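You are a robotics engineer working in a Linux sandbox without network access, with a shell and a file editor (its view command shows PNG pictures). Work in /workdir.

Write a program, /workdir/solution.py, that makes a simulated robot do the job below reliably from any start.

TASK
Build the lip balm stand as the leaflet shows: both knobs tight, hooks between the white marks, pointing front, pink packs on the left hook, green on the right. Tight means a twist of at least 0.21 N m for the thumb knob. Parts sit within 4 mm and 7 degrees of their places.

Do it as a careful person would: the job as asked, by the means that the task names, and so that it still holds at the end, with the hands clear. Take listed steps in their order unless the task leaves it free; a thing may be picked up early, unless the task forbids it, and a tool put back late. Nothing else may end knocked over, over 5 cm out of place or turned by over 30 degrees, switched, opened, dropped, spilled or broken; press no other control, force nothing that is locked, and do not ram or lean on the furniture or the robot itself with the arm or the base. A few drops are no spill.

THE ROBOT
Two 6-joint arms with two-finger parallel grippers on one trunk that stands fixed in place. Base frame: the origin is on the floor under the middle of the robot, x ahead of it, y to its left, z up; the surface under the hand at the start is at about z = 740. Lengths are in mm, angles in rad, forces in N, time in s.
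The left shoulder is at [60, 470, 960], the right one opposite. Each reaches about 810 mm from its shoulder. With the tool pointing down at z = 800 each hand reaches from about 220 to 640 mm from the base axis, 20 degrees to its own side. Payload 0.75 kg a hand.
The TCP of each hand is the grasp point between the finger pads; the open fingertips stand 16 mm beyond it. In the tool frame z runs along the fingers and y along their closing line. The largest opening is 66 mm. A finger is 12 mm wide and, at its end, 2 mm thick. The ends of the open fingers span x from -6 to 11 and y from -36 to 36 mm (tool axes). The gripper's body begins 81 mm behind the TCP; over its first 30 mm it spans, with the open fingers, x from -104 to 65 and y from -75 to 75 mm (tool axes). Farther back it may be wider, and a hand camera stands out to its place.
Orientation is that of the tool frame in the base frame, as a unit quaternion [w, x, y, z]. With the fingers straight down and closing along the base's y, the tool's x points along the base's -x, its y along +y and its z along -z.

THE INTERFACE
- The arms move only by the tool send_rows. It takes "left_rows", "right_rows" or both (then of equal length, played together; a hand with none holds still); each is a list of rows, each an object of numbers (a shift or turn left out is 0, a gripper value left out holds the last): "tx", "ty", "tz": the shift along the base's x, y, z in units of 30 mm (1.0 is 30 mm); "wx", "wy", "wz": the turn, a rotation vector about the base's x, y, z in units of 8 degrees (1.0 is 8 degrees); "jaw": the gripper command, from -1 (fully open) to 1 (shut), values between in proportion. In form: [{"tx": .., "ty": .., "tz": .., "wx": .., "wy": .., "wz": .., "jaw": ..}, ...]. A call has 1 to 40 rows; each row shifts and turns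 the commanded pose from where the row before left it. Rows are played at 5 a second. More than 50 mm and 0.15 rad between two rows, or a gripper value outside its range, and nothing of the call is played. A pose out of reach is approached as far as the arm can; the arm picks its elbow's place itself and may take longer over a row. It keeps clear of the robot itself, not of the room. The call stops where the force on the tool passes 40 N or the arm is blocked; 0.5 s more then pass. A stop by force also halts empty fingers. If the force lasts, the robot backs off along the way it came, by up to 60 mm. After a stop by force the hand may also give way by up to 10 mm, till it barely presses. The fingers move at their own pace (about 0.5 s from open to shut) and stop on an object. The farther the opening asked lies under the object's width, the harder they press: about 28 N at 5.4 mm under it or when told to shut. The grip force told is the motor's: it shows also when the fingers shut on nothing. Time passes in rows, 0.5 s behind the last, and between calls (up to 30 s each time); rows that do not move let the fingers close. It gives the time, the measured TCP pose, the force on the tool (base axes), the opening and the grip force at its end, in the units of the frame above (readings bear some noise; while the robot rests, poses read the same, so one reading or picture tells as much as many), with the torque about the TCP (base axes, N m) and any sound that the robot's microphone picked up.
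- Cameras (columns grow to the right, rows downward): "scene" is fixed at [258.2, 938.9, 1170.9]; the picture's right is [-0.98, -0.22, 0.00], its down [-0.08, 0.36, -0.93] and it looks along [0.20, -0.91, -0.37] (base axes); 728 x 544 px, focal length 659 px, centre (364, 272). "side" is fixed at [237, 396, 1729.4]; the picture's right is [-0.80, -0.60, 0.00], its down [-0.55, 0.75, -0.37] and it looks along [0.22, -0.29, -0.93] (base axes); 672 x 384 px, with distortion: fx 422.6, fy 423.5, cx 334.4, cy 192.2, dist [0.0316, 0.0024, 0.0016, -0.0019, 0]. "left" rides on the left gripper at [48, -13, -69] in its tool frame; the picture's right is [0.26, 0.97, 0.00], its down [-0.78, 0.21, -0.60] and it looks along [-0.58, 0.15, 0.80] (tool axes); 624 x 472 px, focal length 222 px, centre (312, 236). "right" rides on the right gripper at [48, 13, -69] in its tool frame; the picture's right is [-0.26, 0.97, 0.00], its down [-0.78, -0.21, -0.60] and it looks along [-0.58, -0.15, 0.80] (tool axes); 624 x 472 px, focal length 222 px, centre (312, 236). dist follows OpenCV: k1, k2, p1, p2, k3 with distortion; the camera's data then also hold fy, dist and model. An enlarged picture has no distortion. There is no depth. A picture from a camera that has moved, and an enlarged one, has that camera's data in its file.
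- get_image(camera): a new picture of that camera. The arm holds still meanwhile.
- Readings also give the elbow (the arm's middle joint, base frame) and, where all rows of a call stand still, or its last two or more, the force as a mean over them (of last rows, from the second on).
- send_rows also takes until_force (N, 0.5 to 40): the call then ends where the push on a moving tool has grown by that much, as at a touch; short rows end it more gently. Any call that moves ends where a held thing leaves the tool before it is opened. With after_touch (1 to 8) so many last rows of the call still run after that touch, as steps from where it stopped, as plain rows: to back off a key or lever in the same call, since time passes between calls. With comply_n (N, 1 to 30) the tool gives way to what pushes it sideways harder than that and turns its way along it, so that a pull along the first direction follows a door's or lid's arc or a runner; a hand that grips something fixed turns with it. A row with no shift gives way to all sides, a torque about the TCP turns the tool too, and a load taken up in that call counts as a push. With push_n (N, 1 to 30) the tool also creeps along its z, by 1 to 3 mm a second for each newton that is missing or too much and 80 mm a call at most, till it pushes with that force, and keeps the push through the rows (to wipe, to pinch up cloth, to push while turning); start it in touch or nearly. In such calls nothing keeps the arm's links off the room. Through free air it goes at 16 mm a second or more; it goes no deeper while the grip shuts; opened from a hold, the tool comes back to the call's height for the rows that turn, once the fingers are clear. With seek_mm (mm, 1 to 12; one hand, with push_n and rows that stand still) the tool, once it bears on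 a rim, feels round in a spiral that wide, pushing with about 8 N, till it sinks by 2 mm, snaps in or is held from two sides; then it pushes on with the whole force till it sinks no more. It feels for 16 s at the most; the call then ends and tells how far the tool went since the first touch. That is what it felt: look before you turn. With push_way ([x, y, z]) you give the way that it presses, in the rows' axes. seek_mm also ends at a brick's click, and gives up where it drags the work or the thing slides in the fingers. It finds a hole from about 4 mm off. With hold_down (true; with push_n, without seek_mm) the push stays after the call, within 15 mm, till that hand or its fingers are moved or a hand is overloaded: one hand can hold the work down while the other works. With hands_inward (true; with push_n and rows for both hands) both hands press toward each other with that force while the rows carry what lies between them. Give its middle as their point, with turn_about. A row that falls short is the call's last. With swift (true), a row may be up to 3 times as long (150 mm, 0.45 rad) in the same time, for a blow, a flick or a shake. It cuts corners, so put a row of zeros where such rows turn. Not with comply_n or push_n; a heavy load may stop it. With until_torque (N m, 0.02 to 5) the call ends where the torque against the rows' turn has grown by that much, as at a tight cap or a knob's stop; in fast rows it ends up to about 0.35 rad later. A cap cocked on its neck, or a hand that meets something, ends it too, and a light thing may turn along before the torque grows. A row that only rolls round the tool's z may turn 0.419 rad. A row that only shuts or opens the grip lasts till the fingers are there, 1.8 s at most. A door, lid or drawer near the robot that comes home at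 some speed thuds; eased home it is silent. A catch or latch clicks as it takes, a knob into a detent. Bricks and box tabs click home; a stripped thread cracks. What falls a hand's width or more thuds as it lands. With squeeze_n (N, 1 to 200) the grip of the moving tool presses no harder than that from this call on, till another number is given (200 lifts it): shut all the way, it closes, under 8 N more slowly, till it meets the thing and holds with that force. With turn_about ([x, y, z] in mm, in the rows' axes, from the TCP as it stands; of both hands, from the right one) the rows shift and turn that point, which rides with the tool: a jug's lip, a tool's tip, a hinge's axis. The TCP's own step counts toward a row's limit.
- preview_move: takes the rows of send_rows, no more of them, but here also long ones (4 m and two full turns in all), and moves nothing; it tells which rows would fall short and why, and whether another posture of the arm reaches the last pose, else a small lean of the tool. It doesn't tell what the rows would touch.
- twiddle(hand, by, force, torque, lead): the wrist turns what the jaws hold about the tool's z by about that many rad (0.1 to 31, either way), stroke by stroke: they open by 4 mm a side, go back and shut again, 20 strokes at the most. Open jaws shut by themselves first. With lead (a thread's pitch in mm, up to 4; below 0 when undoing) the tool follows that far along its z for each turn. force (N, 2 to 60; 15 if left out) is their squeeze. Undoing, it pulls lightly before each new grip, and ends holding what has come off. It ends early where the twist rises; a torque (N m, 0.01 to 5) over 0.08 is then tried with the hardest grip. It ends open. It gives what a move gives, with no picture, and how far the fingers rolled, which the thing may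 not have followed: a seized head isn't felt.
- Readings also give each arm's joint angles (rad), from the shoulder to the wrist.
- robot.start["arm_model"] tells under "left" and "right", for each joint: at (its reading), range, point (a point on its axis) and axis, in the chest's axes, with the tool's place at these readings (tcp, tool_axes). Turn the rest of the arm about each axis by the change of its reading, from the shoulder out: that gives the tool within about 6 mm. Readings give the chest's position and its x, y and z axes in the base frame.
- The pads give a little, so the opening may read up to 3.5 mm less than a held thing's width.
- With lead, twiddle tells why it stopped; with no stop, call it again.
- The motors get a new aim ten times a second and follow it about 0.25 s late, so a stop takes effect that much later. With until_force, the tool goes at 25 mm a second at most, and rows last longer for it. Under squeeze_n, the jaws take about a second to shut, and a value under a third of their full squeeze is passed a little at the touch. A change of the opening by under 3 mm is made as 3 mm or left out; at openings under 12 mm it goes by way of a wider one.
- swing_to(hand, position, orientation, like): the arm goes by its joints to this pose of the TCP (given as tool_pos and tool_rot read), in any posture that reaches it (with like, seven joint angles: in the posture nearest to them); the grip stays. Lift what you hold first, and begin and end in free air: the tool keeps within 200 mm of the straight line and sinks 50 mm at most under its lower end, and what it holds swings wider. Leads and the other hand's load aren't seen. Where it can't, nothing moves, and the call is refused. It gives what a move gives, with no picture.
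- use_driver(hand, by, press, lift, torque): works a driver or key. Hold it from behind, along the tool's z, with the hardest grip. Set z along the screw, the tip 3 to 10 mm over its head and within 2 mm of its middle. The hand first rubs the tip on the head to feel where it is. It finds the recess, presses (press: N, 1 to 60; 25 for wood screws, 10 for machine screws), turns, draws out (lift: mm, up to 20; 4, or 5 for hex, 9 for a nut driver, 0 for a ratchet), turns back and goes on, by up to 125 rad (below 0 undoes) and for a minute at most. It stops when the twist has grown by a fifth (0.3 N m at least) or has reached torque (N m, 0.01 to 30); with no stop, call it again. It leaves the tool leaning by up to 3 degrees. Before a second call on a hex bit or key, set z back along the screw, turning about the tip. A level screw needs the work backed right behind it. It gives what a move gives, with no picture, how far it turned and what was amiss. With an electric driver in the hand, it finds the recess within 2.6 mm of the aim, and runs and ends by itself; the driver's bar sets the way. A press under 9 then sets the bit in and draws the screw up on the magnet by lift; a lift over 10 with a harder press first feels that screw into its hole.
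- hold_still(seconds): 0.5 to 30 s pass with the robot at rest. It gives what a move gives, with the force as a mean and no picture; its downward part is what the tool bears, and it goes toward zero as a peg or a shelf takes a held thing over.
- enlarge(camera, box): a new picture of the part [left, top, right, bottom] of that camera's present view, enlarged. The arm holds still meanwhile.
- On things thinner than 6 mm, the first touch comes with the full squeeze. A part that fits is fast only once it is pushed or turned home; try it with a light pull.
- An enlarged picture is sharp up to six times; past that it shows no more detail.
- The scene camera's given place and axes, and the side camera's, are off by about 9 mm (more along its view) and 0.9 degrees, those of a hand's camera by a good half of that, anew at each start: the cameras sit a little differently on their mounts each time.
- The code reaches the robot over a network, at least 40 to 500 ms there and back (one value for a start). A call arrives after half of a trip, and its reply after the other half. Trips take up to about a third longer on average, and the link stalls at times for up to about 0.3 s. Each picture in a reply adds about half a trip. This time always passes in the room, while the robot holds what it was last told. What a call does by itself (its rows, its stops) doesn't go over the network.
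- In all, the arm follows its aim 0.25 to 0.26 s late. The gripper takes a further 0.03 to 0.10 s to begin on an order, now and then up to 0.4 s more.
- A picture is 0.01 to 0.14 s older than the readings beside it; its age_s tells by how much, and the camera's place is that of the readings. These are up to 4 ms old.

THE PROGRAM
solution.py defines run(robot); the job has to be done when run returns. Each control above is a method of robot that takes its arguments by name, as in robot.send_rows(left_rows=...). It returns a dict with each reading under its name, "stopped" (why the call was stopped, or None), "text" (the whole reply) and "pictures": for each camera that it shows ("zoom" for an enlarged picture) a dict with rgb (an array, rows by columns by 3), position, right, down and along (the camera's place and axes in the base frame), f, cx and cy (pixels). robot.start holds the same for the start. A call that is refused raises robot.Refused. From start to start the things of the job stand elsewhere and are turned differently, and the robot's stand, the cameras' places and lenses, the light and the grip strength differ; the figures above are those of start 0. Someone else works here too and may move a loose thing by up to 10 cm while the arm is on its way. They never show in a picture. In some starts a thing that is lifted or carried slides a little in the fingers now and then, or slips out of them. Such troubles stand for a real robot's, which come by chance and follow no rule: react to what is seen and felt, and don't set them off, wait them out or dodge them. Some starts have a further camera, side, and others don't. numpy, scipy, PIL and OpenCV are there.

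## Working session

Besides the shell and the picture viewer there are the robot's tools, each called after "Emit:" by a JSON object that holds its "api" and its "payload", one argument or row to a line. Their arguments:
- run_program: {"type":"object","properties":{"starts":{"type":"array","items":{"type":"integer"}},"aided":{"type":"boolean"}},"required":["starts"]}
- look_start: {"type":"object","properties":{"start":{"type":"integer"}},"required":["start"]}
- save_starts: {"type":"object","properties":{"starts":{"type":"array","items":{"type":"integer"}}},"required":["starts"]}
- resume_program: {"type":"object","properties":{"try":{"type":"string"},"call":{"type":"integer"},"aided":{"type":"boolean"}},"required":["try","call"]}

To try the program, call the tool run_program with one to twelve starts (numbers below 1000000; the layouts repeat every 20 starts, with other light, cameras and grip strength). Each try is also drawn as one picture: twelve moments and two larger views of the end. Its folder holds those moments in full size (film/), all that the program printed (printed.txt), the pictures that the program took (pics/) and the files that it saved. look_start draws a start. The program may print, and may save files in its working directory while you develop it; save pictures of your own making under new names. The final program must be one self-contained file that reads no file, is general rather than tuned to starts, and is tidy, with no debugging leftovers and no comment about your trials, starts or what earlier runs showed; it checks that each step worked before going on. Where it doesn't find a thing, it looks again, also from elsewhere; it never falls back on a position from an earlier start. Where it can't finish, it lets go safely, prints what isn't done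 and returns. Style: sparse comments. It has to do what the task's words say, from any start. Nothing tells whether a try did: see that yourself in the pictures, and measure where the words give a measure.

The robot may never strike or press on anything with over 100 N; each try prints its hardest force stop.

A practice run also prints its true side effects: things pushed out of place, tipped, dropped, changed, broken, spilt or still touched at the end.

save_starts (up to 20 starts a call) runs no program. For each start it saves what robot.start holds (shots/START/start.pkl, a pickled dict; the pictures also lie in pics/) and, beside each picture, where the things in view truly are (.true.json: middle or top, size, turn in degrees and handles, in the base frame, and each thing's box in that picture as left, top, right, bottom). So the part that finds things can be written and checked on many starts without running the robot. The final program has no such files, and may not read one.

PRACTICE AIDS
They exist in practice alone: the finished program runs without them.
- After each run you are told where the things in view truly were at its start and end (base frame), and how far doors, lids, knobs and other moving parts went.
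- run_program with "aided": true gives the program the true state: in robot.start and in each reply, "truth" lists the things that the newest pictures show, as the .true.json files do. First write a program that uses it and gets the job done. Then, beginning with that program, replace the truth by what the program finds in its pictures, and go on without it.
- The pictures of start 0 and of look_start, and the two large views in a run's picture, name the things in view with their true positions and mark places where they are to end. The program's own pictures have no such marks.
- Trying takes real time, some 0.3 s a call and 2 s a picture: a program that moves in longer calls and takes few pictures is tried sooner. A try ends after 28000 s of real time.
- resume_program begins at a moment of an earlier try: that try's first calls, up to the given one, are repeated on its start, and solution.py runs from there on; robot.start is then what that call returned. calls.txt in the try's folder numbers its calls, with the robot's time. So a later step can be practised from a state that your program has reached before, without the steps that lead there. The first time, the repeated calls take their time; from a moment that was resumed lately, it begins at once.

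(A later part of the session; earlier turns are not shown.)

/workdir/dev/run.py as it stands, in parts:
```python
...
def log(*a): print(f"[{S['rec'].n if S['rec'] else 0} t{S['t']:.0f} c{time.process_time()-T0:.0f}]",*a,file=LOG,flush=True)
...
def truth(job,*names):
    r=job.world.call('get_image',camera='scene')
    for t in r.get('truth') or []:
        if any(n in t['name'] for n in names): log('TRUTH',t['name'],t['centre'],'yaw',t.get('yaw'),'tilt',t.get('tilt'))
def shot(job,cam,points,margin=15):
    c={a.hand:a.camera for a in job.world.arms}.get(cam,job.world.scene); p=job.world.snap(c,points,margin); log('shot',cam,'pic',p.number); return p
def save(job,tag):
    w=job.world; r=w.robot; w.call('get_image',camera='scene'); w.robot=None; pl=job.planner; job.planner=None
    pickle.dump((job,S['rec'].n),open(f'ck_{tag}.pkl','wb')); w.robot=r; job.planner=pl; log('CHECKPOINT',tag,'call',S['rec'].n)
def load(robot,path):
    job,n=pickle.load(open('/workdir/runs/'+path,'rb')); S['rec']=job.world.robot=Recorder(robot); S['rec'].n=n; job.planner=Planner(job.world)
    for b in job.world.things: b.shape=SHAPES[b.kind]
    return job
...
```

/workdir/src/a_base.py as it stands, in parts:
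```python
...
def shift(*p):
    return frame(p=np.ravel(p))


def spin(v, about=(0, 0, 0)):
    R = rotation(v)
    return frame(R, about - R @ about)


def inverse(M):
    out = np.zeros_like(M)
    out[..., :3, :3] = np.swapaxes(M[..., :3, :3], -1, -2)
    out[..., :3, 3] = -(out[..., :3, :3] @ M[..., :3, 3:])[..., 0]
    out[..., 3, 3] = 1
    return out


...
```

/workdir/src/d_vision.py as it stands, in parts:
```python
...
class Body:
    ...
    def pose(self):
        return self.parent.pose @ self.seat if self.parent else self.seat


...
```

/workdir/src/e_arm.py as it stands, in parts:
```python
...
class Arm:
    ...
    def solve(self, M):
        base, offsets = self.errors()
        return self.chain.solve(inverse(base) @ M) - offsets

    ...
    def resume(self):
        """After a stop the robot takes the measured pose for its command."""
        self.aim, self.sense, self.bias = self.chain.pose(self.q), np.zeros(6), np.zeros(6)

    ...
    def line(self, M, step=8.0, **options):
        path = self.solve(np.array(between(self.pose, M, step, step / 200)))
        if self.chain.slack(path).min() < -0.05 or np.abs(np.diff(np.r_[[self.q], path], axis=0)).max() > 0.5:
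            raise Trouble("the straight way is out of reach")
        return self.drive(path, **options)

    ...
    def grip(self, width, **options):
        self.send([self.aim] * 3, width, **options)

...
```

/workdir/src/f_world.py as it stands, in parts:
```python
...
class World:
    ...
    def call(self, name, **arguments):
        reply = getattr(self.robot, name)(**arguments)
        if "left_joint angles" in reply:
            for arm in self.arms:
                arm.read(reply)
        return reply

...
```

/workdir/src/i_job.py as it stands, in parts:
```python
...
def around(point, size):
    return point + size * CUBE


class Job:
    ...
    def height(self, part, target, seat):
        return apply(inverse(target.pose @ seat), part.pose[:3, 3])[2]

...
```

```bash
cd /workdir; cat src/f_world.py
```

```text
from e_arm import *

# ---------------------------------------------------------------- the world and looking at it

LYING = np.array([1, 1, 0.05, 0.0004, 0.0004, 0.015])
IN_HAND = np.array([1.5, 0.5, 2.5, 0.025, 0.05, 0.025])
SLIP = np.array([2.5, 0.2, 2.5, 0.008, 0.08, 0.008])


class World:
    def __init__(self, robot):
        self.robot, self.belief, self.things = robot, Belief(), []
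        self.arms = [Arm(self, hand) for hand in HANDS]
        self.scene = Camera(self.belief, robot.start, "scene")
        self.fingers = [Body(self.belief, kind) for kind in ("fingera", "fingerb")]
        self.room = [(shift(0, 0, TABLE), np.array([170, 800, 90]))]
        self.random = np.random.default_rng(0)

    def call(self, name, **arguments):
        reply = getattr(self.robot, name)(**arguments)
        if "left_joint angles" in reply:
            for arm in self.arms:
                arm.read(reply)
        return reply

    def other(self, arm):
        return self.arms[arm is self.arms[0]]

    def add(self, kind, parent, local, sigmas):
        body = Body(self.belief, kind)
        body.place(parent, local, sigmas)
        self.things.append(body)
        return body

    def all(self, *kinds):
        return [body for body in self.things if body.kind in kinds]

    def furnish(self):
        """Adds what is to be kept clear of: the leaning leaflet, the things beyond the rack and the shirts."""
        rack = self.all("rack")[0].pose[:3, 3]
        leaflet = shift(rack[0] + 172, rack[1], TABLE) @ spin(30 * DEG * Y) @ shift(100, 0, 150)
        self.room += [(leaflet, np.array([100, 560, 170])), (shift(rack + [0, 280, 0]), np.array([300, 220, 220])),
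                      (shift(450, -680, TABLE), np.array([300, 250, 80]))]

    # ---- keeping clear

    def blocks(self, skip=()):
        out = list(self.room)
        for body in self.things:
            if body not in skip and body.parent not in self.arms:
                M = body.pose
                out += [(M @ pose, half) for pose, half in body.shape.blocks]
        return out

    def load_balls(self, arm):
        return moved_balls(arm.load.seat, arm.load.shape.balls) if arm.load else np.zeros((0, 4))

    def clearance(self, arm, width, skip=(), alone=False, load=True):
        """A function that tells how much room the arm has in postures Q."""
        blocks, other = self.blocks(skip), self.other(arm)
        hand = np.r_[arm.hand_balls(width), self.load_balls(arm)[:None if load else 0]]
        far = hand[(hand[:, 2] > -140) & ((np.arange(len(hand)) % 3 == 0) | (hand[:, 3] > 9))]
        others = np.r_[moved_balls(other.pose, other.hand_balls(other.width)), other.limb_balls(other.q)]
        if other.load and other.load not in skip:
            others = np.r_[others, moved_balls(other.pose, self.load_balls(other))]

        def room(Q):
            M, limb = arm.pose_at(Q), arm.limb_balls(Q)
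            balls = np.concatenate([moved_balls(M, hand), limb[:, :-2]], 1)
            least = np.minimum(block_gap(balls, blocks), ball_gap(moved_balls(M, far), limb[:, 1:]) + 30)
            return least if alone else np.minimum(least, ball_gap(balls, others) - 4)
        return room

    def travel(self, arm, goal, width=None):
        """Takes the arm to a posture by a free way; the other arm makes room if it has to."""
        for attempt in range(4):
            room = self.clearance(arm, max(arm.width, width or 0))
            alone = self.clearance(arm, max(arm.width, width or 0), alone=True)(goal[None])[0]
            way = room(goal[None])[0] >= min(alone, 12) - 1 or attempt
            way = route(arm, arm.q, goal, room, 28 if attempt < 2 else 14) if way else None
            if way is None:
                if attempt == 0 and not self.parked(self.other(arm)):
                    self.park(self.other(arm))
                continue
            if arm.load:
                arm.load.loosen(SLIP, apply(inverse(arm.load.seat), PAD))
            if not arm.drive(arm.paced(way, room), width):
                raise Trouble("the %s arm was stopped on its way" % arm.hand)
            arm.bias += 0.4 * np.clip(goal - arm.q, -0.02, 0.02)
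            return
        raise Trouble("no free way for the %s arm" % arm.hand)

    def rest(self, arm):
        return arm.solve(facing(-Z, Y, [270, -arm.side * 350, 1090]))

    def parked(self, arm):
        return np.abs(arm.q - self.rest(arm)).max() < 0.15

    def park(self, arm):
        room = self.clearance(arm, arm.width)
        way = route(arm, arm.q, self.rest(arm), room, 28)
        way = route(arm, arm.q, self.rest(arm), room, 8) if way is None else way
        if way is None or not arm.drive(arm.paced(way, room)):
            raise Trouble("the %s arm can't withdraw" % arm.hand)

    # ---- looking

    def cover(self, body, x):
        out = [solid for arm in self.arms for solid in arm.solids(x)]
        for thing in self.things:
            if thing is not body:
                out += carried(thing.shape.solids, thing.state(x)[0] if thing.parent else nudge(thing.local, x[thing.part]))
        return out

    def snap(self, camera, points=None, margin=15.0):
        if points is not None:
            box, lens = camera.lens.framing(points, margin)
            if lens.f > 1.1 * camera.lens.f:
                return Picture(self.call("enlarge", camera=camera.name, box=[int(v) for v in box])["pictures"]["zoom"], camera)
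        return Picture(self.call("get_image", camera=camera.name)["pictures"][camera.name], camera)

    def fit(self, picture, *bodies, least=0.4):
        """Matches the bodies in the picture: True if they are there, False if not, None if it can't show."""
        match = Match(self.belief, [(picture, body) for body in bodies], self.cover).run()
        if match.count < 14:
            return None
        if match.quality >= least:
            match.accept()
        return match.quality >= least

    def look(self, camera, bodies, points, margin=15.0):
        picture, seen = self.snap(camera, points, margin), {}
        for body in bodies:
            seen[body] = self.fit(picture, body)
            if seen[body] is False and body.parent in self.arms:
                kept = self.belief.P.copy()
                body.loosen(2.5 * SLIP, apply(inverse(body.seat), PAD))
                seen[body] = self.fit(picture, body)
                self.belief.P = self.belief.P if seen[body] else kept
        return seen

    def gauge_fingers(self, arm):
        """Finds where the hand's camera sits from the fingers that it sees."""
        for width in (36, 64):
            arm.grip(width)
            picture = self.snap(arm.camera, apply(arm.pose, [[0, -width / 2, 10], [0, width / 2, 10], [0, 0, -15]]), 22)
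            for finger, side in zip(self.fingers, (-1, 1)):
                finger.place(arm, shift(0, side * arm.width / 2, 0), [0.2, 0.4, 0.2, 0.001, 0.001, 0.001])
            match = Match(self.belief, [(picture, finger) for finger in self.fingers], lambda body, x: []).run()
            if match.quality > 0.5:
                match.accept()

    def doubt(self, a, b, point, tolerances):
        """The derivative by the state of how a lies against b at point, in units of the tolerances."""
        (A, Ja), (B, Jb) = a.state(self.belief.x), b.state(self.belief.x)
        J = (lever(point - A[:3, 3]) @ Ja - lever(point - B[:3, 3]) @ Jb) / np.array(tolerances)[:, None]
        return J

    def promise(self, lens, bodies, J):
        """The doubt that a picture through this lens would leave."""
        match = Match(self.belief, [(lens, body) for body in bodies], self.cover)
        information = np.eye(len(match.z))
        for m in match.sample(match.z):
            if len(m.edge) >= 14:
                information += (m.across.T * (0.6 * m.credit / m.sigma ** 2)) @ m.across
        gain = J @ match.basis
        return np.trace(J @ self.belief.P @ J.T - gain @ (np.eye(len(match.z)) - np.linalg.inv(information)) @ gain.T)

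    def viewpoints(self, arm, points, tried, count=14, steep=(0.05, 1.2)):
        """Free postures from which the arm's camera sees most of these points."""
        n, centre = 1500, points.mean(0)
        azimuth, rise = self.random.uniform(0, 2 * np.pi, n), self.random.uniform(*steep, n)
        ways = np.c_[np.cos(azimuth) * np.cos(rise), np.sin(azimuth) * np.cos(rise), np.sin(rise)]
        near = max(170, 1.5 * norm(points - centre).max())
        distance = self.random.uniform(near, near + 230, n)
        eyes = centre + ways * distance[:, None]
        down = unit(np.cross(ways, self.random.normal(size=(n, 3))))
        C = np.tile(np.eye(4), (n, 1, 1))
        C[:, :3] = np.stack([np.cross(down, -ways), down, -ways, eyes], -1)
        Q = arm.solve(C @ spin(-0.4 * X) @ inverse(arm.camera.seat))
        fresh = np.min([1 - ways @ unit(eye - centre) for eye in tried] + [np.ones(n)], 0) > 0.04
        order = np.flatnonzero((arm.chain.slack(Q) > 0.12) & fresh)[:160]
        order = order[self.clearance(arm, arm.width)(Q[order]) > 25] if len(order) else order
        solids = self.other(arm).solids(self.belief.x) + [s for b in self.all("rack") for s in carried(b.shape.solids, b.pose)]
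        cost = [hidden(points, eyes[k], solids).mean() + distance[k] / 900 + np.abs(Q[k] - arm.q).max() / 12 for k in order]
        chosen = []
        for k in order[np.argsort(cost)]:
            if len(chosen) < count and all(ways[k] @ ways[j] < 0.96 for j in chosen):
                chosen.append(k)
        return Q[chosen]

    def best_view(self, arm, bodies, points, J, tried, **options):
        now, scores = arm.q, []
        candidates = self.viewpoints(arm, points, tried, **options)
        for arm.q in candidates:
            left = self.promise(arm.camera.lens.framing(points, 15)[1], bodies, J)
            scores.append(np.log(left) + 0.08 * np.abs(arm.q - now).max())
        arm.q = now
        return candidates[np.argmin(scores)] if scores else None

    def survey(self, a, b, points, tolerances, watcher, moves=3, also=()):
        """Looks, and moves the watcher to look again, till it is known how a lies against b. Tells whether a was seen."""
        bodies = [body for body in (*also, b, a) if body not in self.arms]
        cameras, tried, votes = [self.scene] + [arm.camera for arm in self.arms], [], []
        for move in range(moves + 1):
            while cameras:
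                J = self.doubt(a, b, points.mean(0), tolerances)
                now = np.trace(J @ self.belief.P @ J.T)
                left = [self.promise(camera.lens.framing(points, 15)[1], bodies, J) for camera in cameras]
                if any(votes) and (now < 1 or min(left) > 0.93 * now):
                    break
                camera = cameras.pop(int(np.argmin(left)))
                votes.append(self.look(camera, bodies, points)[a])
                tried.append(camera.pose[:3, 3])
            J = self.doubt(a, b, points.mean(0), tolerances)
            if move == moves or not watcher or any(votes) and np.trace(J @ self.belief.P @ J.T) < 1 or votes.count(False) >= 4:
                break
            goal = self.best_view(watcher, bodies, points, J, tried)
            if goal is None:
                break
            self.travel(watcher, goal)
            cameras = [watcher.camera]
        return any(votes)
```

```bash
cd /workdir; cat src/g_plan.py src/i_job.py
```

```text
from f_world import *

# ---------------------------------------------------------------- choosing grasps

BACK = shift(0, 0, -45)
SOCKET_X, STAND_Y, FLOOR_Z, SHOULDER_Z, BAR_Z, STUD_Z, HOOK_X = 98.0, 30.0, 12.0, 202.0, 222.0, 236.0, 42.0
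HOLE = np.array([0, 0, 102.1])


def grips(points, closing, approach, pitches, width, cost=lambda point, pitch: 0.0):
    """Tool poses in a part's frame, each with its width and a price."""
    out = []
    for point, pitch, flip in itertools.product(points, pitches, (1, -1)):
        pose = facing(rotation(closing * pitch * DEG) @ approach, flip * closing, point) @ shift(-PAD)
        out.append((pose, width, cost(np.array(point), abs(pitch))))
    return out


def all_grips(kind):
    ring, sides = range(-165, 181, 15), [(X, Y), (X, -Y), (Y, X), (Y, -X)]
    if kind == "post":
        points = [(0, 0, z) for z in (45, 75, 100, 125, 150, 175)]
        return sum((grips(points, *side, range(-60, 61, 15), 16, lambda p, a: abs(p[2] - 110) / 60 + a / 60) for side in sides), [])
    if kind == "bar":
        points = [(x, 0, 10) for x in (-60, -30, 0, 30, 60)]
        return (grips(points, Y, -Z, ring, 6, lambda p, a: abs(p[0]) / 25 + a / 120)
                + grips(points, Z, Y, ring, 20, lambda p, a: abs(p[0]) / 25 + 1.5))
    if kind == "knob":
        round_ = sum((grips([(0, 0, 12.5)], rotation(Z * a * DEG) @ X, -Z, ring, 30, lambda p, a: a / 40) for a in range(0, 180, 15)), [])
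        return [(pose @ shift(PAD * X), width, cost) for pose, width, cost in round_]
    if kind == "hook":
        return (grips([(0, 0, -1), (-9, 0, -5), (9, 0, -5)], Y, -Z, range(-105, 106, 15), 12, lambda p, a: abs(p[0]) / 15)
                + sum((grips([rod_point(y) for y in (24, 45, 68)], rotation(Y * roll * DEG) @ X, Y, ring, 4,
                             lambda p, a: 0.6 - p[1] / 60 + abs(roll) / 90) for roll in range(-60, 91, 15)), []))
    points = [(s * x, 0, z) for s in (-1, 1) for x, z in ((16, 104), (16, 87), (20, 55), (20, 28))] + [(0, 0, 7), (0, 0, 86)]
    return grips(points, Y, -Z, ring, 2, lambda p, a: 0.6 * (p[2] < 80))


class Grips:
    """The ways to hold one kind of part."""

    def __init__(self, arm, kind):
        poses, widths, costs = (np.array(v) for v in zip(*all_grips(kind)))
        blocks = [(shift(0, 0, 1e4) @ pose, half) for pose, half in SHAPES[kind].blocks]
        good = np.zeros(len(poses), bool)
        for width in set(widths):
            balls = moved_balls(shift(0, 0, 1e4) @ poses[widths == width], arm.hand_balls(width + 6))
            good[widths == width] = block_gap(balls, blocks) > 1.4
        self.poses, self.widths, self.costs = poses[good], widths[good], costs[good]


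class Planner:
    def __init__(self, world):
        self.world = world
        self.grips = {kind: Grips(world.arms[0], kind) for kind in ("post", "bar", "knob", "hook", "pink", "green")}

    def price(self, arm, tools, widths, part, spare=6.0):
        """What it costs the arm to go along each row of tool poses; infinite where it can't."""
        Q = arm.solve(tools)
        slack = arm.chain.slack(Q).min(1)
        smooth = np.abs(np.diff(Q, axis=1)).max((1, 2)) < 0.9
        cost, blocks = np.full(len(tools), np.inf), self.world.blocks([part])
        body = self.world.clearance(arm, None, [part], alone=True, load=False)
        for width in set(widths):
            k = np.flatnonzero((slack > 0.05) & smooth & (widths == width))
            if len(k):
                fingers = block_gap(moved_balls(tools[k], arm.finger_balls(width + spare)), blocks).min(1)
                k, fingers = k[fingers > 0.6], fingers[fingers > 0.6]
            if len(k):
                room = body(Q[k].reshape(-1, 6)).reshape(len(k), -1).min(1)
                cost[k] = np.where(room > 1, 8 / (np.abs(room) + 3) + 1.5 / (fingers + 0.5) + 0.12 / slack[k], np.inf)
        return cost

    def taking(self, arm, part, pose, poses, widths):
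        at = pose @ poses
        return self.price(arm, np.stack([at @ BACK, at @ shift(0, 0, -20), at, shift(0, 0, 45) @ at], 1), widths, part)

    def putting(self, arm, part, ways, poses, widths):
        """For each grip the price of the best of the ways, and that way's number."""
        costs = []
        for way in ways:
            tools = np.array(way) @ poses[:, None]
            costs.append(self.price(arm, np.concatenate([tools, tools[:, -1:] @ BACK], 1), widths, part))
        return np.min(costs, 0), np.argmin(costs, 0)

    def meeting(self, giver, taker, part, given, taken):
        """Where the part can pass from one hand to the other with these grips: a price and the part's pose."""
        world, n = self.world, 1500
        H = np.tile(np.eye(4), (n, 1, 1))
        H[:, :3, :3] = Rotation.from_quat(world.random.normal(size=(n, 4))).as_matrix()
        H[:, :3, 3] = world.random.uniform([270, -230, 880], [480, 230, 1130], (n, 3)) - H[:, :3, :3] @ part.shape.middle
        Q = [arm.solve(np.stack([H @ pose @ BACK, H @ pose], 1)) for arm, (pose, _) in ((giver, given), (taker, taken))]
        slack = np.minimum(giver.chain.slack(Q[0]), taker.chain.slack(Q[1])).min(1)
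        slack[np.abs(np.diff(np.concatenate(Q, 2), axis=1)).max((1, 2)) > 0.6] = 0
        k = np.argsort(-slack)[:50]
        k = k[slack[k] > 0.12]
        if not len(k):
            return np.inf, None
        a, b = Q[0][k, 1], Q[1][k, 1]
        rooms = [world.clearance(arm, 30, [part], alone=True, load=False)(q) for arm, q in ((giver, a), (taker, b))]
        rooms += [block_gap(moved_balls(H[k], part.shape.balls), world.blocks([part])),
                  ball_gap(giver.limb_balls(a), taker.limb_balls(b)),
                  ball_gap(moved_balls(H[k], part.shape.balls), np.concatenate([giver.limb_balls(a), taker.limb_balls(b)], 1))]
        room = np.min(rooms, 0)
        cost = np.where(room > 20, 20 / np.maximum(room, 1) + 0.15 / slack[k], np.inf)
        return cost.min(), H[k[cost.argmin()]]

    def passing(self, giver, part, first, second, held):
        """The cheapest pair of grips for a change of hands, given each hand's prices."""
        taker, grips, pairs = self.world.other(giver), self.grips[part.kind], []
        options = [[k for k in np.argsort(cost)[:count] if np.isfinite(cost[k])] for cost, count in ((first, 150), (second, 150))]
        if not all(options):
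            return None
        theirs = np.array([np.concatenate([moved_balls(grips.poses[j] @ shift(0, 0, back), taker.hand_balls(grips.widths[j] + 14))
                                           for back in (0, -25)]) for j in options[1]])
        for i in options[0]:
            pose, width = held or (grips.poses[i], grips.widths[i])
            room = ball_gap(theirs, moved_balls(pose, giver.hand_balls(width + 10)))
            opposed = grips.poses[options[1], :3, 2] @ pose[:3, 2]
            pairs += [(first[i] + second[j] + 25 / r + max(0, o), i, j) for j, r, o in zip(options[1], room, opposed) if r > 6]
        plans = []
        for cost, i, j in sorted(pairs)[:40]:
            if len(plans) < 4:
                given, taken = held or (grips.poses[i], grips.widths[i]), (grips.poses[j], grips.widths[j])
                extra, pose = self.meeting(giver, taker, part, given, taken)
                plans += [(cost + extra + 2.5, giver, given, pose, taken)] * bool(np.isfinite(extra))
        return min(plans, key=lambda plan: plan[0], default=None)

    def plan(self, part, ways):
        """How to get the part into a hand that can take it along one of the ways.

        Gives a price, the first hand and its grip, and for a change of hands the part's pose and the second grip."""
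        world, grips, plans = self.world, self.grips[part.kind], []
        puts = {arm: self.putting(arm, part, ways, grips.poses, grips.widths)[0] + grips.costs for arm in world.arms}
        if part.parent in world.arms:
            arm = part.parent
            held = inverse(part.seat), arm.width
            cost = self.putting(arm, part, ways, held[0][None], np.array([held[1]]))[0][0]
            if np.isfinite(cost):
                return cost, arm, held, None, None
            return self.passing(arm, part, np.zeros(1), puts[world.other(arm)], held)
        takes = {arm: self.taking(arm, part, part.pose, grips.poses, grips.widths) for arm in world.arms}
        for arm in world.arms:
            k = np.argmin(takes[arm] + puts[arm])
            plans.append(((takes[arm] + puts[arm])[k], arm, (grips.poses[k], grips.widths[k]), None, None))
        for arm in world.arms:
            first, second = takes[arm] + grips.costs / 2, puts[world.other(arm)]
            if first.min() + second.min() + 3.5 < min(plan[0] for plan in plans):
                plans += filter(None, [self.passing(arm, part, first, second, None)])
        best = min(plans, key=lambda plan: plan[0])
        return best if np.isfinite(best[0]) else None


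# ---------------------------------------------------------------- where the parts go

def downward(pose, height, turns):
    """Ways straight down to a pose, for each turn about the upright that leaves the part looking the same."""
    return [[shift(0, 0, h) @ pose @ spin(Z * 2 * np.pi * k / turns) for h in (height + 25, height, 0)] for k in range(turns)]


def rod_point(y):
    """The middle of a hook's rod at this distance before the bar."""
    return np.array([0, -y, np.interp(y, [G['hf'], G['hl'], G['hty']], np.array([0, G['hs'], G['htz']]) - G['hz'])])


def onto_rod(hook, depth):
    return [[hook @ shift(rod_point(y) - HOLE) for y in (G['hty'] + 25, G['hty'], G['hl'], depth)]]
from g_plan import *

# ---------------------------------------------------------------- handling the parts

def tolerance(across, up, tilt, turn):
    return [across, across, up, tilt * DEG, tilt * DEG, turn * DEG]


def around(point, size):
    return point + size * CUBE


class Job:
    def __init__(self, robot):
        self.world = World(robot)
        self.planner = Planner(self.world)

    def opening(self, arm, part, tool, width):
        """The widest useful opening that the neighbours leave room for."""
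        blocks, spares = self.world.blocks([part]), np.array([16, 13, 10, 8, 6])
        rooms = np.array([block_gap(moved_balls(tool, arm.finger_balls(width + spare)), blocks) for spare in spares])
        return width + spares[np.argmax(rooms >= np.minimum(rooms[-1], spares / 2) - 0.5)]

    def grasp(self, arm, part, grip):
        world, (pose, width) = self.world, grip
        giver = part.parent if part.parent in world.arms else None
        world.travel(arm, arm.solve(part.pose @ pose @ BACK), self.opening(arm, part, part.pose @ pose, width))
        for back in (-18, 0):
            near = around(apply(part.pose @ pose, PAD), 18)
            points = near if back == 0 and part.kind in ("post", "bar") else np.r_[near, apply(part.pose, part.shape.corners)]
            if not giver:
                part.loosen(LYING, part.shape.middle)
            if not world.survey(part, arm, points, tolerance(1.2, 1.2, 2.5, 2.5), None if giver else world.other(arm), 1):
                raise Trouble("the %s isn't where it was" % part.kind)
            arm.line(part.pose @ pose @ shift(0, 0, min(back, -4)), 6)
            arm.settle(part.pose @ pose @ shift(0, 0, min(back, -4)), tolerance=1.0, rounds=3)
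        arm.settle(part.pose @ pose, tolerance=1.0, rounds=2)
        at = shift(-PAD) @ inverse(pose)
        off = gap(np.eye(4), shift(-PAD) @ inverse(arm.pose) @ part.pose @ inverse(at)) * [1, 0, 1, 0, 1, 0]
        arm.grip(0)
        if not width - 4.5 < arm.width < width + 3:
            arm.grip(width + 12)
            arm.line(arm.pose @ BACK)
            raise Trouble("the %s wasn't caught" % part.kind)
        part.place(arm, shift(PAD) @ nudge(np.eye(4), off) @ at, IN_HAND, apply(pose, PAD))
        arm.load = part
        if giver:
            self.release(giver)
        else:
            arm.line(shift(0, 0, 45) @ arm.pose, 6)

    def release(self, arm):
        arm.load = None
        arm.grip(arm.width + 11)
        arm.line(arm.pose @ BACK, 7)

    def fetch(self, part, ways):
        """Gets the part into a hand and to the start of one of the ways; gives that way's number."""
        world, plan = self.world, self.planner.plan(part, ways)
        if plan is None:
            raise Trouble("no way to handle the " + part.kind)
        _, arm, grip, meeting, second = plan
        if arm.load is not part:
            self.grasp(arm, part, grip)
        if second:
            world.travel(arm, arm.solve(meeting @ grip[0]))
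            arm = world.other(arm)
            self.grasp(arm, part, second)
        held = inverse(part.seat)
        cost, way = self.planner.putting(arm, part, ways, held[None], np.array([arm.width]))
        world.travel(arm, arm.solve(ways[way[0]][0] @ held))
        return way[0]

    def align(self, part, target, seat, point, points, tolerances, also=()):
        """Brings the held part to a pose in the target's frame, checked by sight."""
        world, arm = self.world, part.parent
        for look in range(3):
            if not world.survey(part, target, points, tolerances, world.other(arm), 1 if look else 3, also):
                raise Trouble("the %s isn't in the hand" % part.kind)
            miss = gap(part.pose @ shift(point), target.pose @ seat @ shift(point))
            if norm(miss[:3]) < 2.5 and norm(miss[3:]) < 1.2 * DEG and look:
                return
            tool = target.pose @ seat @ inverse(part.seat)
            if norm(gap(arm.pose, tool)[:3]) > 6:
                arm.line(tool, 6)
            arm.settle(tool, apply(part.seat, point))

    def height(self, part, target, seat):
        return apply(inverse(target.pose @ seat), part.pose[:3, 3])[2]

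    def sink(self, part, target, seat, rim, point=0 * Z, stir=1.8):
        """Lowers the held part past a rim that lies this high over its seat, stirring if it catches there."""
        arm = part.parent

        def tool(*offset):
            return target.pose @ seat @ shift(*offset) @ inverse(part.seat)

        arm.line(tool(0, 0, rim - 6), 2)
        for radius in (0.6 * stir, stir, 1.5 * stir):
            if self.height(part, target, seat) < rim - 3.5:
                break
            turns = np.linspace(0, 4 * np.pi, 17)
            ring = [tool(radius * np.cos(a), radius * np.sin(a), rim - 3) for a in turns] + [tool(0, 0, rim - 6)]
            arm.drive(arm.solve(np.array(ring)), force=-4 * Z, point=apply(part.seat, point))
        if self.height(part, target, seat) > rim - 3.5:
            arm.line(tool(0, 0, rim + 6), 3)
            return False
        arm.line(tool(0, 0, -2), 3)
        return True

    def leave(self, part, target, seat, sigmas):
        """Lets go of a part that now rests on the target."""
        arm = part.parent
        part.place(target, seat, sigmas)
        self.release(arm)

    def set_post(self, post, side):
        world, foot = self.world, self.world.all("foot")[0]
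        ways = downward(shift(side * SOCKET_X, STAND_Y, FLOOR_Z), 48, 4)
        seat = ways[self.fetch(post, [foot.pose @ way for way in ways])][-1]
        arm, mouth = post.parent, apply(foot.pose, [side * SOCKET_X, STAND_Y, 48])
        whole = np.r_[apply(post.pose, post.shape.corners), around(mouth, 20)]
        if not world.survey(post, foot, whole, tolerance(1.5, 1.5, 0.7, 2), world.other(arm)):
            raise Trouble("the post isn't in the hand")
        for _ in range(4):
            self.align(post, foot, shift(0, 0, 41) @ seat, 0 * Z, around(mouth + 8 * Z, 24), tolerance(0.6, 1, 1, 1.5))
            if self.sink(post, foot, seat, 36):
                break
        else:
            raise Trouble("the post doesn't go into its socket")
        return seat

    def set_bar(self, bar):
        world, foot = self.world, self.world.all("foot")[0]
        ways = downward(shift(0, STAND_Y, SHOULDER_Z), 42, 2)
        seat = ways[self.fetch(bar, [foot.pose @ way for way in ways])][-1]
        arm, posts = bar.parent, world.all("post")
        studs = [apply(post.pose, 224 * Z) for post in posts]
        if not world.survey(bar, foot, np.r_[around(studs[0], 40), around(studs[1], 40)], tolerance(1, 1.5, 1, 1), world.other(arm), 3, posts):
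            raise Trouble("the bar isn't in the hand")
        for _ in range(4):
            self.align(bar, foot, shift(0, 0, 38) @ seat, 0 * Z, np.r_[around(studs[0], 25), around(studs[1], 25)], tolerance(0.6, 1, 1, 0.4), posts)
            if self.sink(bar, foot, seat, 33):
                break
        else:
            raise Trouble("the bar doesn't go onto the studs")
        return seat

    def start_knob(self, knob, post):
        world, bar = self.world, self.world.all("bar")[0]
        ways = downward(shift(0, 0, BAR_Z - FLOOR_Z), 22, 3)
        seat = ways[self.fetch(knob, [post.pose @ way for way in ways])][-1]
        top = apply(post.pose, 224 * Z)
        self.align(knob, post, shift(0, 0, 18) @ seat, 0 * Z, around(top, 28), tolerance(0.5, 1, 2, 1e3), [bar])
        return seat
```

```bash
cd /workdir; cat dev/run.py solution.py dev/lg.sh dev/show.py
```

```text
"""dev wrapper: logging, overlays, checkpoints"""
from tools import *
import tools,traceback,functools,f_world,d_vision,e_arm,i_job
LOG=open('log.txt','w'); os.makedirs('dbg',exist_ok=True); S=dict(rec=None,pic=0,t=0,base=0); T0=time.process_time(); SERVO=[]
def log(*a): print(f"[{S['rec'].n if S['rec'] else 0} t{S['t']:.0f} c{time.process_time()-T0:.0f}]",*a,file=LOG,flush=True)
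def mm(d): return '['+' '.join(f'{v:.1f}' for v in d[:3])+' | '+' '.join(f'{v/DEG:.1f}' for v in d[3:])+']'
def wrapm(cls,name,after):
    f=getattr(cls,name)
    @functools.wraps(f)
    def g(s,*a,**k):
        r=f(s,*a,**k); after(s,r,*a,**k); return r
    setattr(cls,name,g)
def _call(w,r,name,**k):
    S['t']=r.get('time',S['t'])
    if r.get('stopped') or 'out of reach' in r['text']: log('STOP',name,r.get('stopped'),r['text'][-200:].replace('\n',' ') if not r.get('stopped') else '')
    for l in r['text'].split('\n'):
        if 'sound' in l or 'heard' in l: log('SOUND',l)
    if name=='send_rows':
        for a in w.arms:
            if a.hand+'_rows' in k: SERVO.append((a.hand,a.q,a.chain.solve(a.aim),a.sense.copy(),r[a.hand+'_ft_force'],r[a.hand+'_torque'],a.sag(a.q),len(k[a.hand+'_rows']),S['rec'].n))
wrapm(World,'call',_call)
def _snap(w,p,camera,*a,**k): S['pic']+=1; p.number=S['pic']; p.im=p.rgb[...,::-1].copy(); cv2.imwrite(f'dbg/{p.number}.jpg',p.im)
wrapm(World,'snap',_snap)
def _run(m,r,*a,**k):
    p,b=m.pairs[0]
    if not hasattr(p,'number') or m.count<14 or getattr(m,'quiet',False): return
    x=m.belief.x+m.basis@m.z; rel=lambda x:inverse(p.camera.state(x)[0])@b.state(x)[0]@shift(b.shape.middle)
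    log(f'  pic{p.number} {p.camera.name} x{p.f/p.camera.lens.f:.1f} {b.kind} q{m.quality:.2f} n{m.count} z{norm(m.z):.1f} d{mm(gap(rel(m.belief.x),rel(x)))}')
    draw(m.marks,{id(p):p.im}); cv2.imwrite(f'dbg/{p.number}.jpg',p.im)
wrapm(Match,'run',_run)
wrapm(Arm,'settle',lambda a,r,M,point=PAD,*x,**k:log(' settle',a.hand,mm(gap(M@shift(point),a.pose@shift(point)))))
wrapm(Arm,'grip',lambda a,r,w,**k:log(' grip',a.hand,round(w,1),'->',a.width))
wrapm(World,'travel',lambda w,r,a,goal,*x,**k:log(' travel',a.hand,a.pose[:3,3].round(),'err',mm(gap(a.pose_at(goal),a.pose))))
wrapm(World,'park',lambda w,r,a:log(' park',a.hand))
def _survey(w,r,a,b,points,tol,*x,**k):
    J=w.doubt(a,b,points.mean(0),np.ones(6)); log(' survey',a.kind,r,'sigma',mm(np.sqrt(np.diag(J@w.belief.P@J.T))))
wrapm(World,'survey',_survey)
def _plan(p,r,part,ways):
    f=lambda g:f"at{apply(g[0],PAD).round()} z{g[0][:3,2].round(1)} y{g[0][:3,1].round(1)}"
    if not getattr(p,'quiet',False): log('plan',part.kind,None if r is None else f'{r[0]:.1f} {r[1].hand} {f(r[2])}'+(f' -> {f(r[4])} H{r[3][:3,3].round()}' if r[4] else ''))
wrapm(Planner,'plan',_plan)
wrapm(Job,'height',lambda j,r,part,target,seat:log('  at',mm(gap(target.pose@seat,part.pose)),S['rec'].last[part.parent.hand+'_ft_force'] if part.parent in j.world.arms else ''))
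wrapm(Job,'sink',lambda j,r,part,target,seat,*a,**k:log(' sink',r,mm(gap(target.pose@seat,part.pose))))
def truth(job,*names):
    r=job.world.call('get_image',camera='scene')
    for t in r.get('truth') or []:
        if any(n in t['name'] for n in names): log('TRUTH',t['name'],t['centre'],'yaw',t.get('yaw'),'tilt',t.get('tilt'))
def shot(job,cam,points,margin=15):
    c={a.hand:a.camera for a in job.world.arms}.get(cam,job.world.scene); p=job.world.snap(c,points,margin); log('shot',cam,'pic',p.number); return p
def save(job,tag):
    w=job.world; r=w.robot; w.call('get_image',camera='scene'); w.robot=None; pl=job.planner; job.planner=None
    pickle.dump((job,S['rec'].n),open(f'ck_{tag}.pkl','wb')); w.robot=r; job.planner=pl; log('CHECKPOINT',tag,'call',S['rec'].n)
def load(robot,path):
    job,n=pickle.load(open('/workdir/runs/'+path,'rb')); S['rec']=job.world.robot=Recorder(robot); S['rec'].n=n; job.planner=Planner(job.world)
    for b in job.world.things: b.shape=SHAPES[b.kind]
    return job
def aided(robot):
    S['rec']=Recorder(robot); job=Job(S['rec']); w=job.world; T=things(robot.start['truth'])
    for n,M in T:
        if n not in('hook','pink','green'): w.add(n,None,M,LYING*[2,2,1,1,1,1])
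    if not w.all('rack'): c=max((p.pose@[0,0,112,1] for p in w.all('post')),key=lambda v:v[1]); w.add('rack',None,shift(c[0]-65,c[1]+95,740),LYING*[20,20,1,1,1,1])
    blk=w.all('block')[0]
    for s in(-1,1):
        w.add('hook',blk,shift(s*42,120,56),[2,.5,.5,.03,.01,.02])
    for n,M in T:
        if n in('pink','green'): w.add(n,blk,inverse(blk.pose)@M,[1.5,1.5,1,.05,.02,.02])
    w.furnish()
    for a in w.arms: w.gauge_fingers(a)
    for c in [a.camera for a in w.arms]+[w.scene]:
        p=w.snap(c,None if c.parent else np.concatenate([apply(b.pose,b.shape.corners) for b in w.things]))
        w.fit(p,*w.all('foot','block','bar','knob'))
    return job
def guarded(f):
    def run(robot):
        try: f(robot)
        except Exception: log(traceback.format_exc()); print(traceback.format_exc()[-400:])
        finally: pickle.dump(SERVO,open('servo.pkl','wb'))
    return run

def brief(r): return ' | '.join(l for l in r['text'].split('\n') if not l.startswith(('left_','right_','chest','time')))
import sys; sys.path.insert(0,'/workdir/dev')
from run import *
@guarded
def run(robot):
    job=load(robot,'016_start13/ck_bar.pkl'); w=job.world; foot=w.all('foot')[0]
    post=max(w.all('post'),key=lambda p:p.pose[1,3]); knob=min(w.all('knob'),key=lambda p:p.pose[1,3])
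    seat=job.start_knob(knob,post); arm=knob.parent; job.seat=seat; job.knob=knob; job.post=post; save(job,'knob'); truth(job,'knob')
    for h in (12,8,4):
        arm.line(post.pose@shift(0,0,h)@seat@inverse(knob.seat),2); job.height(knob,post,seat)
    truth(job,'knob'); shot(job,'scene',around(knob.pose[:3,3],25)); shot(job,'right',around(knob.pose[:3,3],25))
    for k in range(7):
        r=w.call('twiddle',hand=arm.hand,by=9.0,force=15,torque=0.3,lead=1.25); log(brief(r),arm.pose[:3,3].round(1),arm.width); truth(job,'knob'); shot(job,'scene',around(knob.pose[:3,3],25))
        if 'twist' in r['text'] or 'torque' in brief(r): break
#!/bin/bash
grep -v "fingera\|grip .* 36\|grip .* 64" /workdir/runs/$1*/log.txt | awk '!/pic.* q0.[5-9].* z[0-3]\./' | grep -v "${2:-zzzz}" | cut -c1-${3:-170}
"""show.py RUN pic numbers... -> tmp/a.png"""
import sys,glob,cv2,numpy as np
d=glob.glob(f'/workdir/runs/{sys.argv[1]}*')[0]; ims=[]
for n in sys.argv[2:]:
    im=cv2.resize(cv2.imread(f'{d}/dbg/{n}.jpg'),(560,420),interpolation=cv2.INTER_AREA); im=(255*(im/255.)**.7).astype(np.uint8); cv2.putText(im,n,(5,22),0,.8,(255,0,255),2); ims.append(im)
n=3 if len(ims)>4 or len(ims)==3 else min(2,len(ims)); ims+=[ims[0]*0]*(-len(ims)%n)
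cv2.imwrite('/workdir/tmp/a.png',np.vstack([np.hstack(ims[i:i+n]) for i in range(0,len(ims),n)]))
```

```bash
cd /workdir; python3 dev/show.py 017_start13 4 6 7 8 9 10; grep -n "fingers rolled" runs/017_start13/log.txt | head -3 | cut -c1-400; python3 -c "
import pickle
s=pickle.load(open('shots/13/start.pkl','rb'));print(s['arm_model']['left']['range'],s['arm_model']['left']['at'])"; ls runs/017_start13; cat dev/tools.py
```

```text
35:[144 t224 c2] fingers rolled: 1.623 | strokes: 5 | stopped: the arm has no room for the strokes [509.3 237.2 990.6] 30.2
40:[147 t263 c2] stopped: the force on the tool changed by as much as was asked; the commanded pose is now the measured one | fingers rolled: 0.035 | strokes: 1 [ 507.7  236.6 1039.7] 66.1
45:[150 t268 c2] fingers rolled: 0.0 | strokes: 0 | stopped: the jaws are shut, and hold nothing [ 508.3  236.8 1038.7] 0.0
[[-3.05433, 3.05433], [-1.81514, 1.22173], [0.0, 0.0], [0.03491, 3.10669], [-3.05433, 3.05433], [-1.8326, 2.19911], [-3.05433, 3.05433]] [0.86882, 0.074, 0.0, 1.45211, 0.00035, 1.6263, 0.8676]
calls.txt
ck_knob.pkl
dbg
film
film.png
log.txt
pics
printed.txt
servo.pkl
solution.py
talk.txt
"""dev helpers: truth, recording, drawing"""
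import sys,pickle,os,time; sys.path.insert(0,'/workdir/src')
from i_job import *
np.set_printoptions(precision=2,suppress=True,linewidth=200)
def campose(p): return frame(rotation(turn_of(np.c_[p['right'],p['down'],p['along']])),p['position'])
def truthpose(t):
    n=t['name'];c=np.array(t['centre']);R=rotation(Z*t.get('yaw',0)*DEG)
    if n=='stand foot': return 'foot',frame(R,[c[0],c[1],740])
    if n=='cross bar': return 'bar',frame(R,[c[0],c[1],c[2]-10])
    if n=='thumb knob': return 'knob',frame(R,[c[0],c[1],740 if c[2]<755 else c[2]-10.5])
    if n=='parts block': return 'block',frame(R,[c[0],c[1],740])
    if n=='pump rack': return 'rack',frame(np.eye(3),[c[0],c[1],740])
    if n=='square post':
        if t['tilt']>45: R=R@rotation(-X*np.pi/2)
        return 'post',frame(R,c-R@[0,0,112])
    if n=='display hook': return 'hook',frame(R,c+R@[0,44,9])
    if n=='lip balm pack': return 'pack',frame(R,c-R@[0,0,57.5])
    return None,None
def things(truth):
    o=[truthpose(t) for t in truth]; o=[(n,M) for n,M in o if n]; names=[n for n,M in o]
    if 'block' not in names and names.count('pack')==4:
        P=[M for n,M in o if n=='pack']; c=np.mean([M[:3,3] for M in P],0)+P[0][:3,:3]@[0,90,0]; o.append(('block',frame(P[0][:3,:3],[c[0],c[1],740])))
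    if 'rack' not in names:
        pu=[t['centre'] for t in truth if t['name']=='lotion pump']
        if pu: o.append(('rack',shift(min(p[0] for p in pu)+75,pu[0][1]+6,740)))
    blk=[M for n,M in o if n=='block']; out=[]
    for n,M in o:
        if n=='pack':
            if not blk: continue
            c=apply(inverse(blk[0]),M[:3,3]); n='pink' if (c[0]<0)==(c[1]<-90) else 'green'
        out.append((n,M))
    return out
def draw(marks,ims=None):
    ims={} if ims is None else ims
    for m in marks:
        im=ims.setdefault(id(m.picture),m.picture.rgb[...,::-1].copy())
        for x,h in zip(m.pixel,getattr(m,'hits',np.zeros(len(m.pixel)))): cv2.circle(im,tuple(np.round(x*8).astype(int)),8,(0,255,0) if h>.5 else (0,200,255) if h>.2 else (0,0,255),-1,cv2.LINE_AA,3)
    return list(ims.values())
def montage(ims,fn='/workdir/tmp/a.png',n=3,sc=1):
    ims=[cv2.resize(i,(624,472)) for i in ims]; ims=ims+[ims[0]*0]*(-len(ims)%n)
    cv2.imwrite(fn,cv2.resize(np.vstack([np.hstack(ims[i:i+n]) for i in range(0,len(ims),n)]),None,fx=sc,fy=sc,interpolation=cv2.INTER_AREA))
class Recorder:
    """logs every call's text to talk.txt"""
    def __init__(s,robot):
        s._r=robot; s.start=robot.start; s.Refused=robot.Refused; s.n=0; s._f=open('talk.txt','w'); s.truth=robot.start.get('truth'); s.last=None
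    def __getattr__(s,name):
        fn=getattr(s._r,name)
        def call(**k):
            s.n+=1; s._f.write(f"## {s.n} {name} { {a:(len(v) if a.endswith('_rows') else v) for a,v in k.items()} }\n")
            try: r=fn(**k)
            except s.Refused as e: s._f.write(f'REFUSED {e}\n'); s._f.flush(); raise
            if name not in('enlarge','get_image'): s._f.write(r['text']+'\n'); s.last=r
            s._f.flush(); s.truth=r.get('truth') or s.truth
            return r
        return call
```

View /workdir/tmp/a.png

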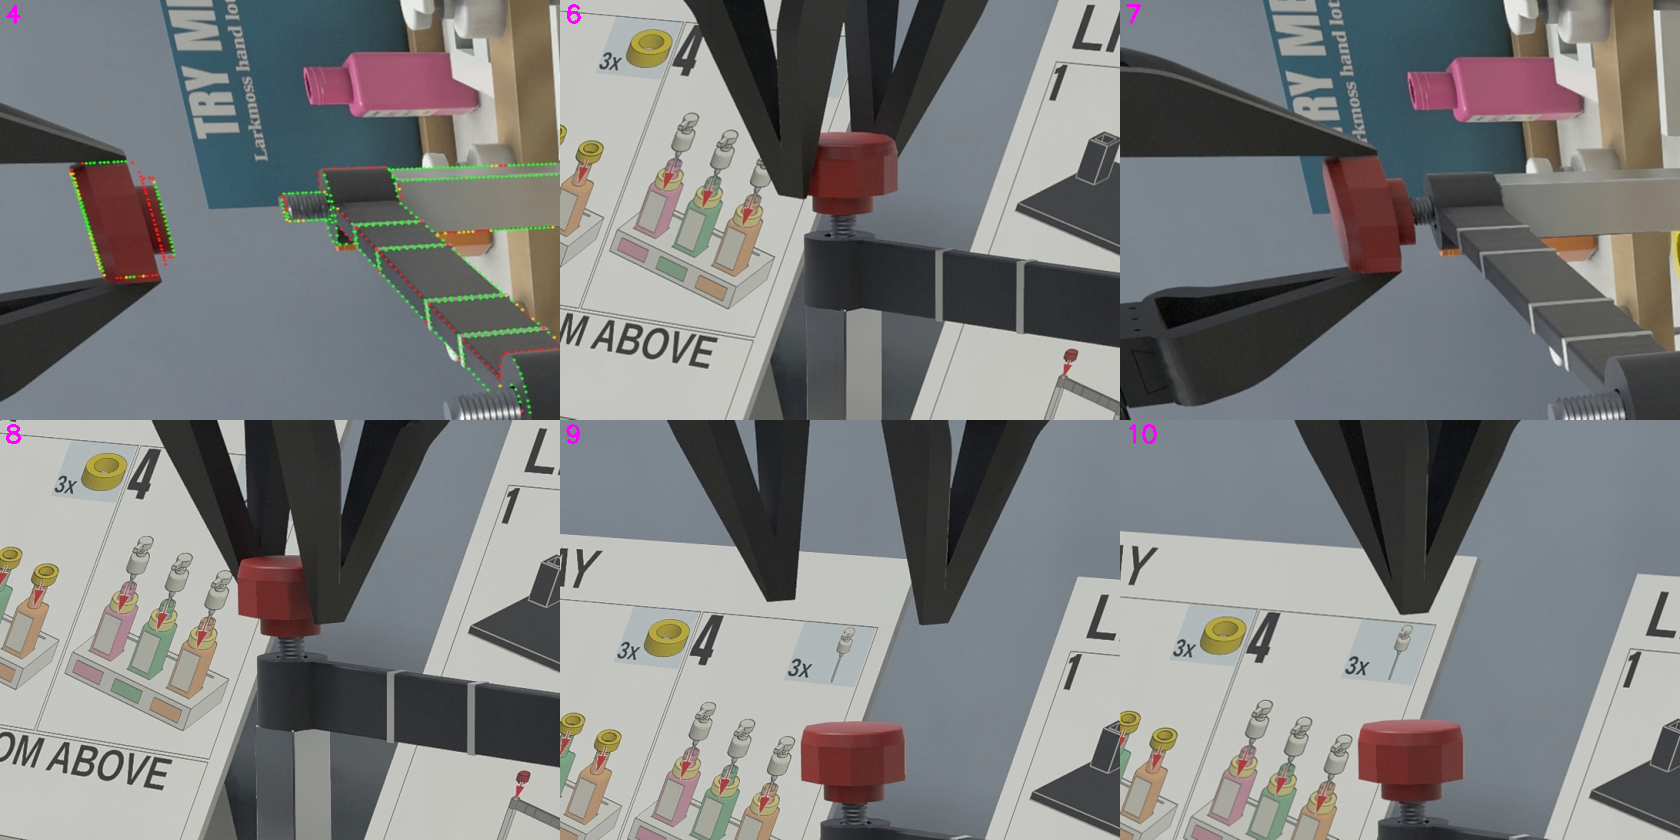

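```bash
cd /workdir; grep -A22 "^## 140\|^## 144\|^## 147" runs/017_start13/talk.txt | grep -v "right_\|chest" | cut -c1-200 | head -70
```

```text
## 140 send_rows {'left_rows': 3}
time: 191.6
left_tool_pos: [510.9, 235.7, 990.7]
left_tool_rot: [0.001, 0.701, 0.713, 0.017]
left_ft_force: [13.8, -8.9, 19.8]
left_torque: [0.27, 0.5, 0.06]
left_width: 30.8
left_finger_force: 32.8
left_joint angles: [0.492, 0.545, 0.0, 1.011, -0.033, 1.578, -1.061]
left_elbow: [242.0, 373.0, 1186.0]
left joints allow a turn about the tool's z of: [1.92, -4.014]
## 141 get_image {'camera': 'scene'}
## 142 enlarge {'camera': 'scene', 'box': [274, 145, 395, 235]}
--
## 144 twiddle {'hand': 'left', 'by': 9.0, 'force': 15, 'torque': 0.3, 'lead': 1.25}
time: 224.1
left_tool_pos: [509.5, 236.6, 990.4]
left_tool_rot: [-0.017, 0.997, -0.073, -0.001]
left_ft_force: [2.8, -1.6, 1.3]
left_torque: [0.18, 0.11, 0.11]
left_width: 30.2
left_finger_force: 12.2
left_joint angles: [0.49, 0.559, 0.0, 0.988, -0.03, 1.609, -2.8]
left_elbow: [245.1, 371.1, 1182.9]
fingers rolled: 1.623
strokes: 5
stopped: the arm has no room for the strokes
--
## 147 twiddle {'hand': 'left', 'by': 9.0, 'force': 15, 'torque': 0.3, 'lead': 1.25}
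time: 262.6
left_tool_pos: [507.9, 236.2, 1039.5]
left_tool_rot: [-0.01, 0.999, -0.038, 0.002]
left_ft_force: [-7.9, 3.4, -6.8]
left_torque: [-0.07, -0.21, 0.03]
left_width: 66.1
left_finger_force: 0.1
left_joint angles: [0.489, 0.571, 0.0, 0.803, -0.021, 1.773, -2.735]
left_elbow: [247.1, 370.1, 1180.0]
stopped: the force on the tool changed by as much as was asked; the commanded pose is now the measured one
fingers rolled: 0.035
strokes: 1
```

```bash
cd /workdir
cat > solution.py <<'E'
import sys; sys.path.insert(0,'/workdir/dev')
from run import *
@guarded
def run(robot):
    job=load(robot,'017_start13/ck_knob.pkl'); w=job.world; foot=w.all('foot')[0]
    knob,post,seat=job.knob,job.post,job.seat; arm=knob.parent
    def roll(a,step=.4,**k):
        n=int(abs(a)/step)+1; z=arm.aim[:3,2]*a/n/(8*DEG); aim=arm.aim@spin(Z*a)
        rows=[dict(wx=float(z[0]),wy=float(z[1]),wz=float(z[2]))]*n
        r=w.call('send_rows',left_rows=rows,**k); arm.aim=aim
        if r['stopped']: arm.resume()
        log('roll',a,'q6',arm.q[5].round(3),'aim6',arm.chain.solve(arm.aim)[5].round(3),'F',r['left_ft_force'],'T',r['left_torque'],'w',arm.width,r['left_finger_force'],arm.pose[:3,3].round(1)); return r
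    for h in (12,8):
        arm.line(post.pose@shift(0,0,h)@seat@inverse(knob.seat),2); job.height(knob,post,seat)
    truth(job,'knob'); roll(1.7,until_torque=.15); truth(job,'knob')
    for k in range(9):
        arm.grip(44); roll(-5.5 if k==0 else -(2.7-arm.q[5])); arm.grip(0)
        r=roll(5.5,.3,until_torque=.15); truth(job,'knob'); shot(job,'scene',around(knob.pose[:3,3],25))
        if r['stopped']: break
    save(job,'stop')
    for k in range(6):
        r=roll(.1,.02); truth(job,'knob')
        if abs(r['left_torque'][2])>.35: break
    arm.grip(50); shot(job,'right',around(knob.pose[:3,3],25))
E
```

```text
(no output)
```

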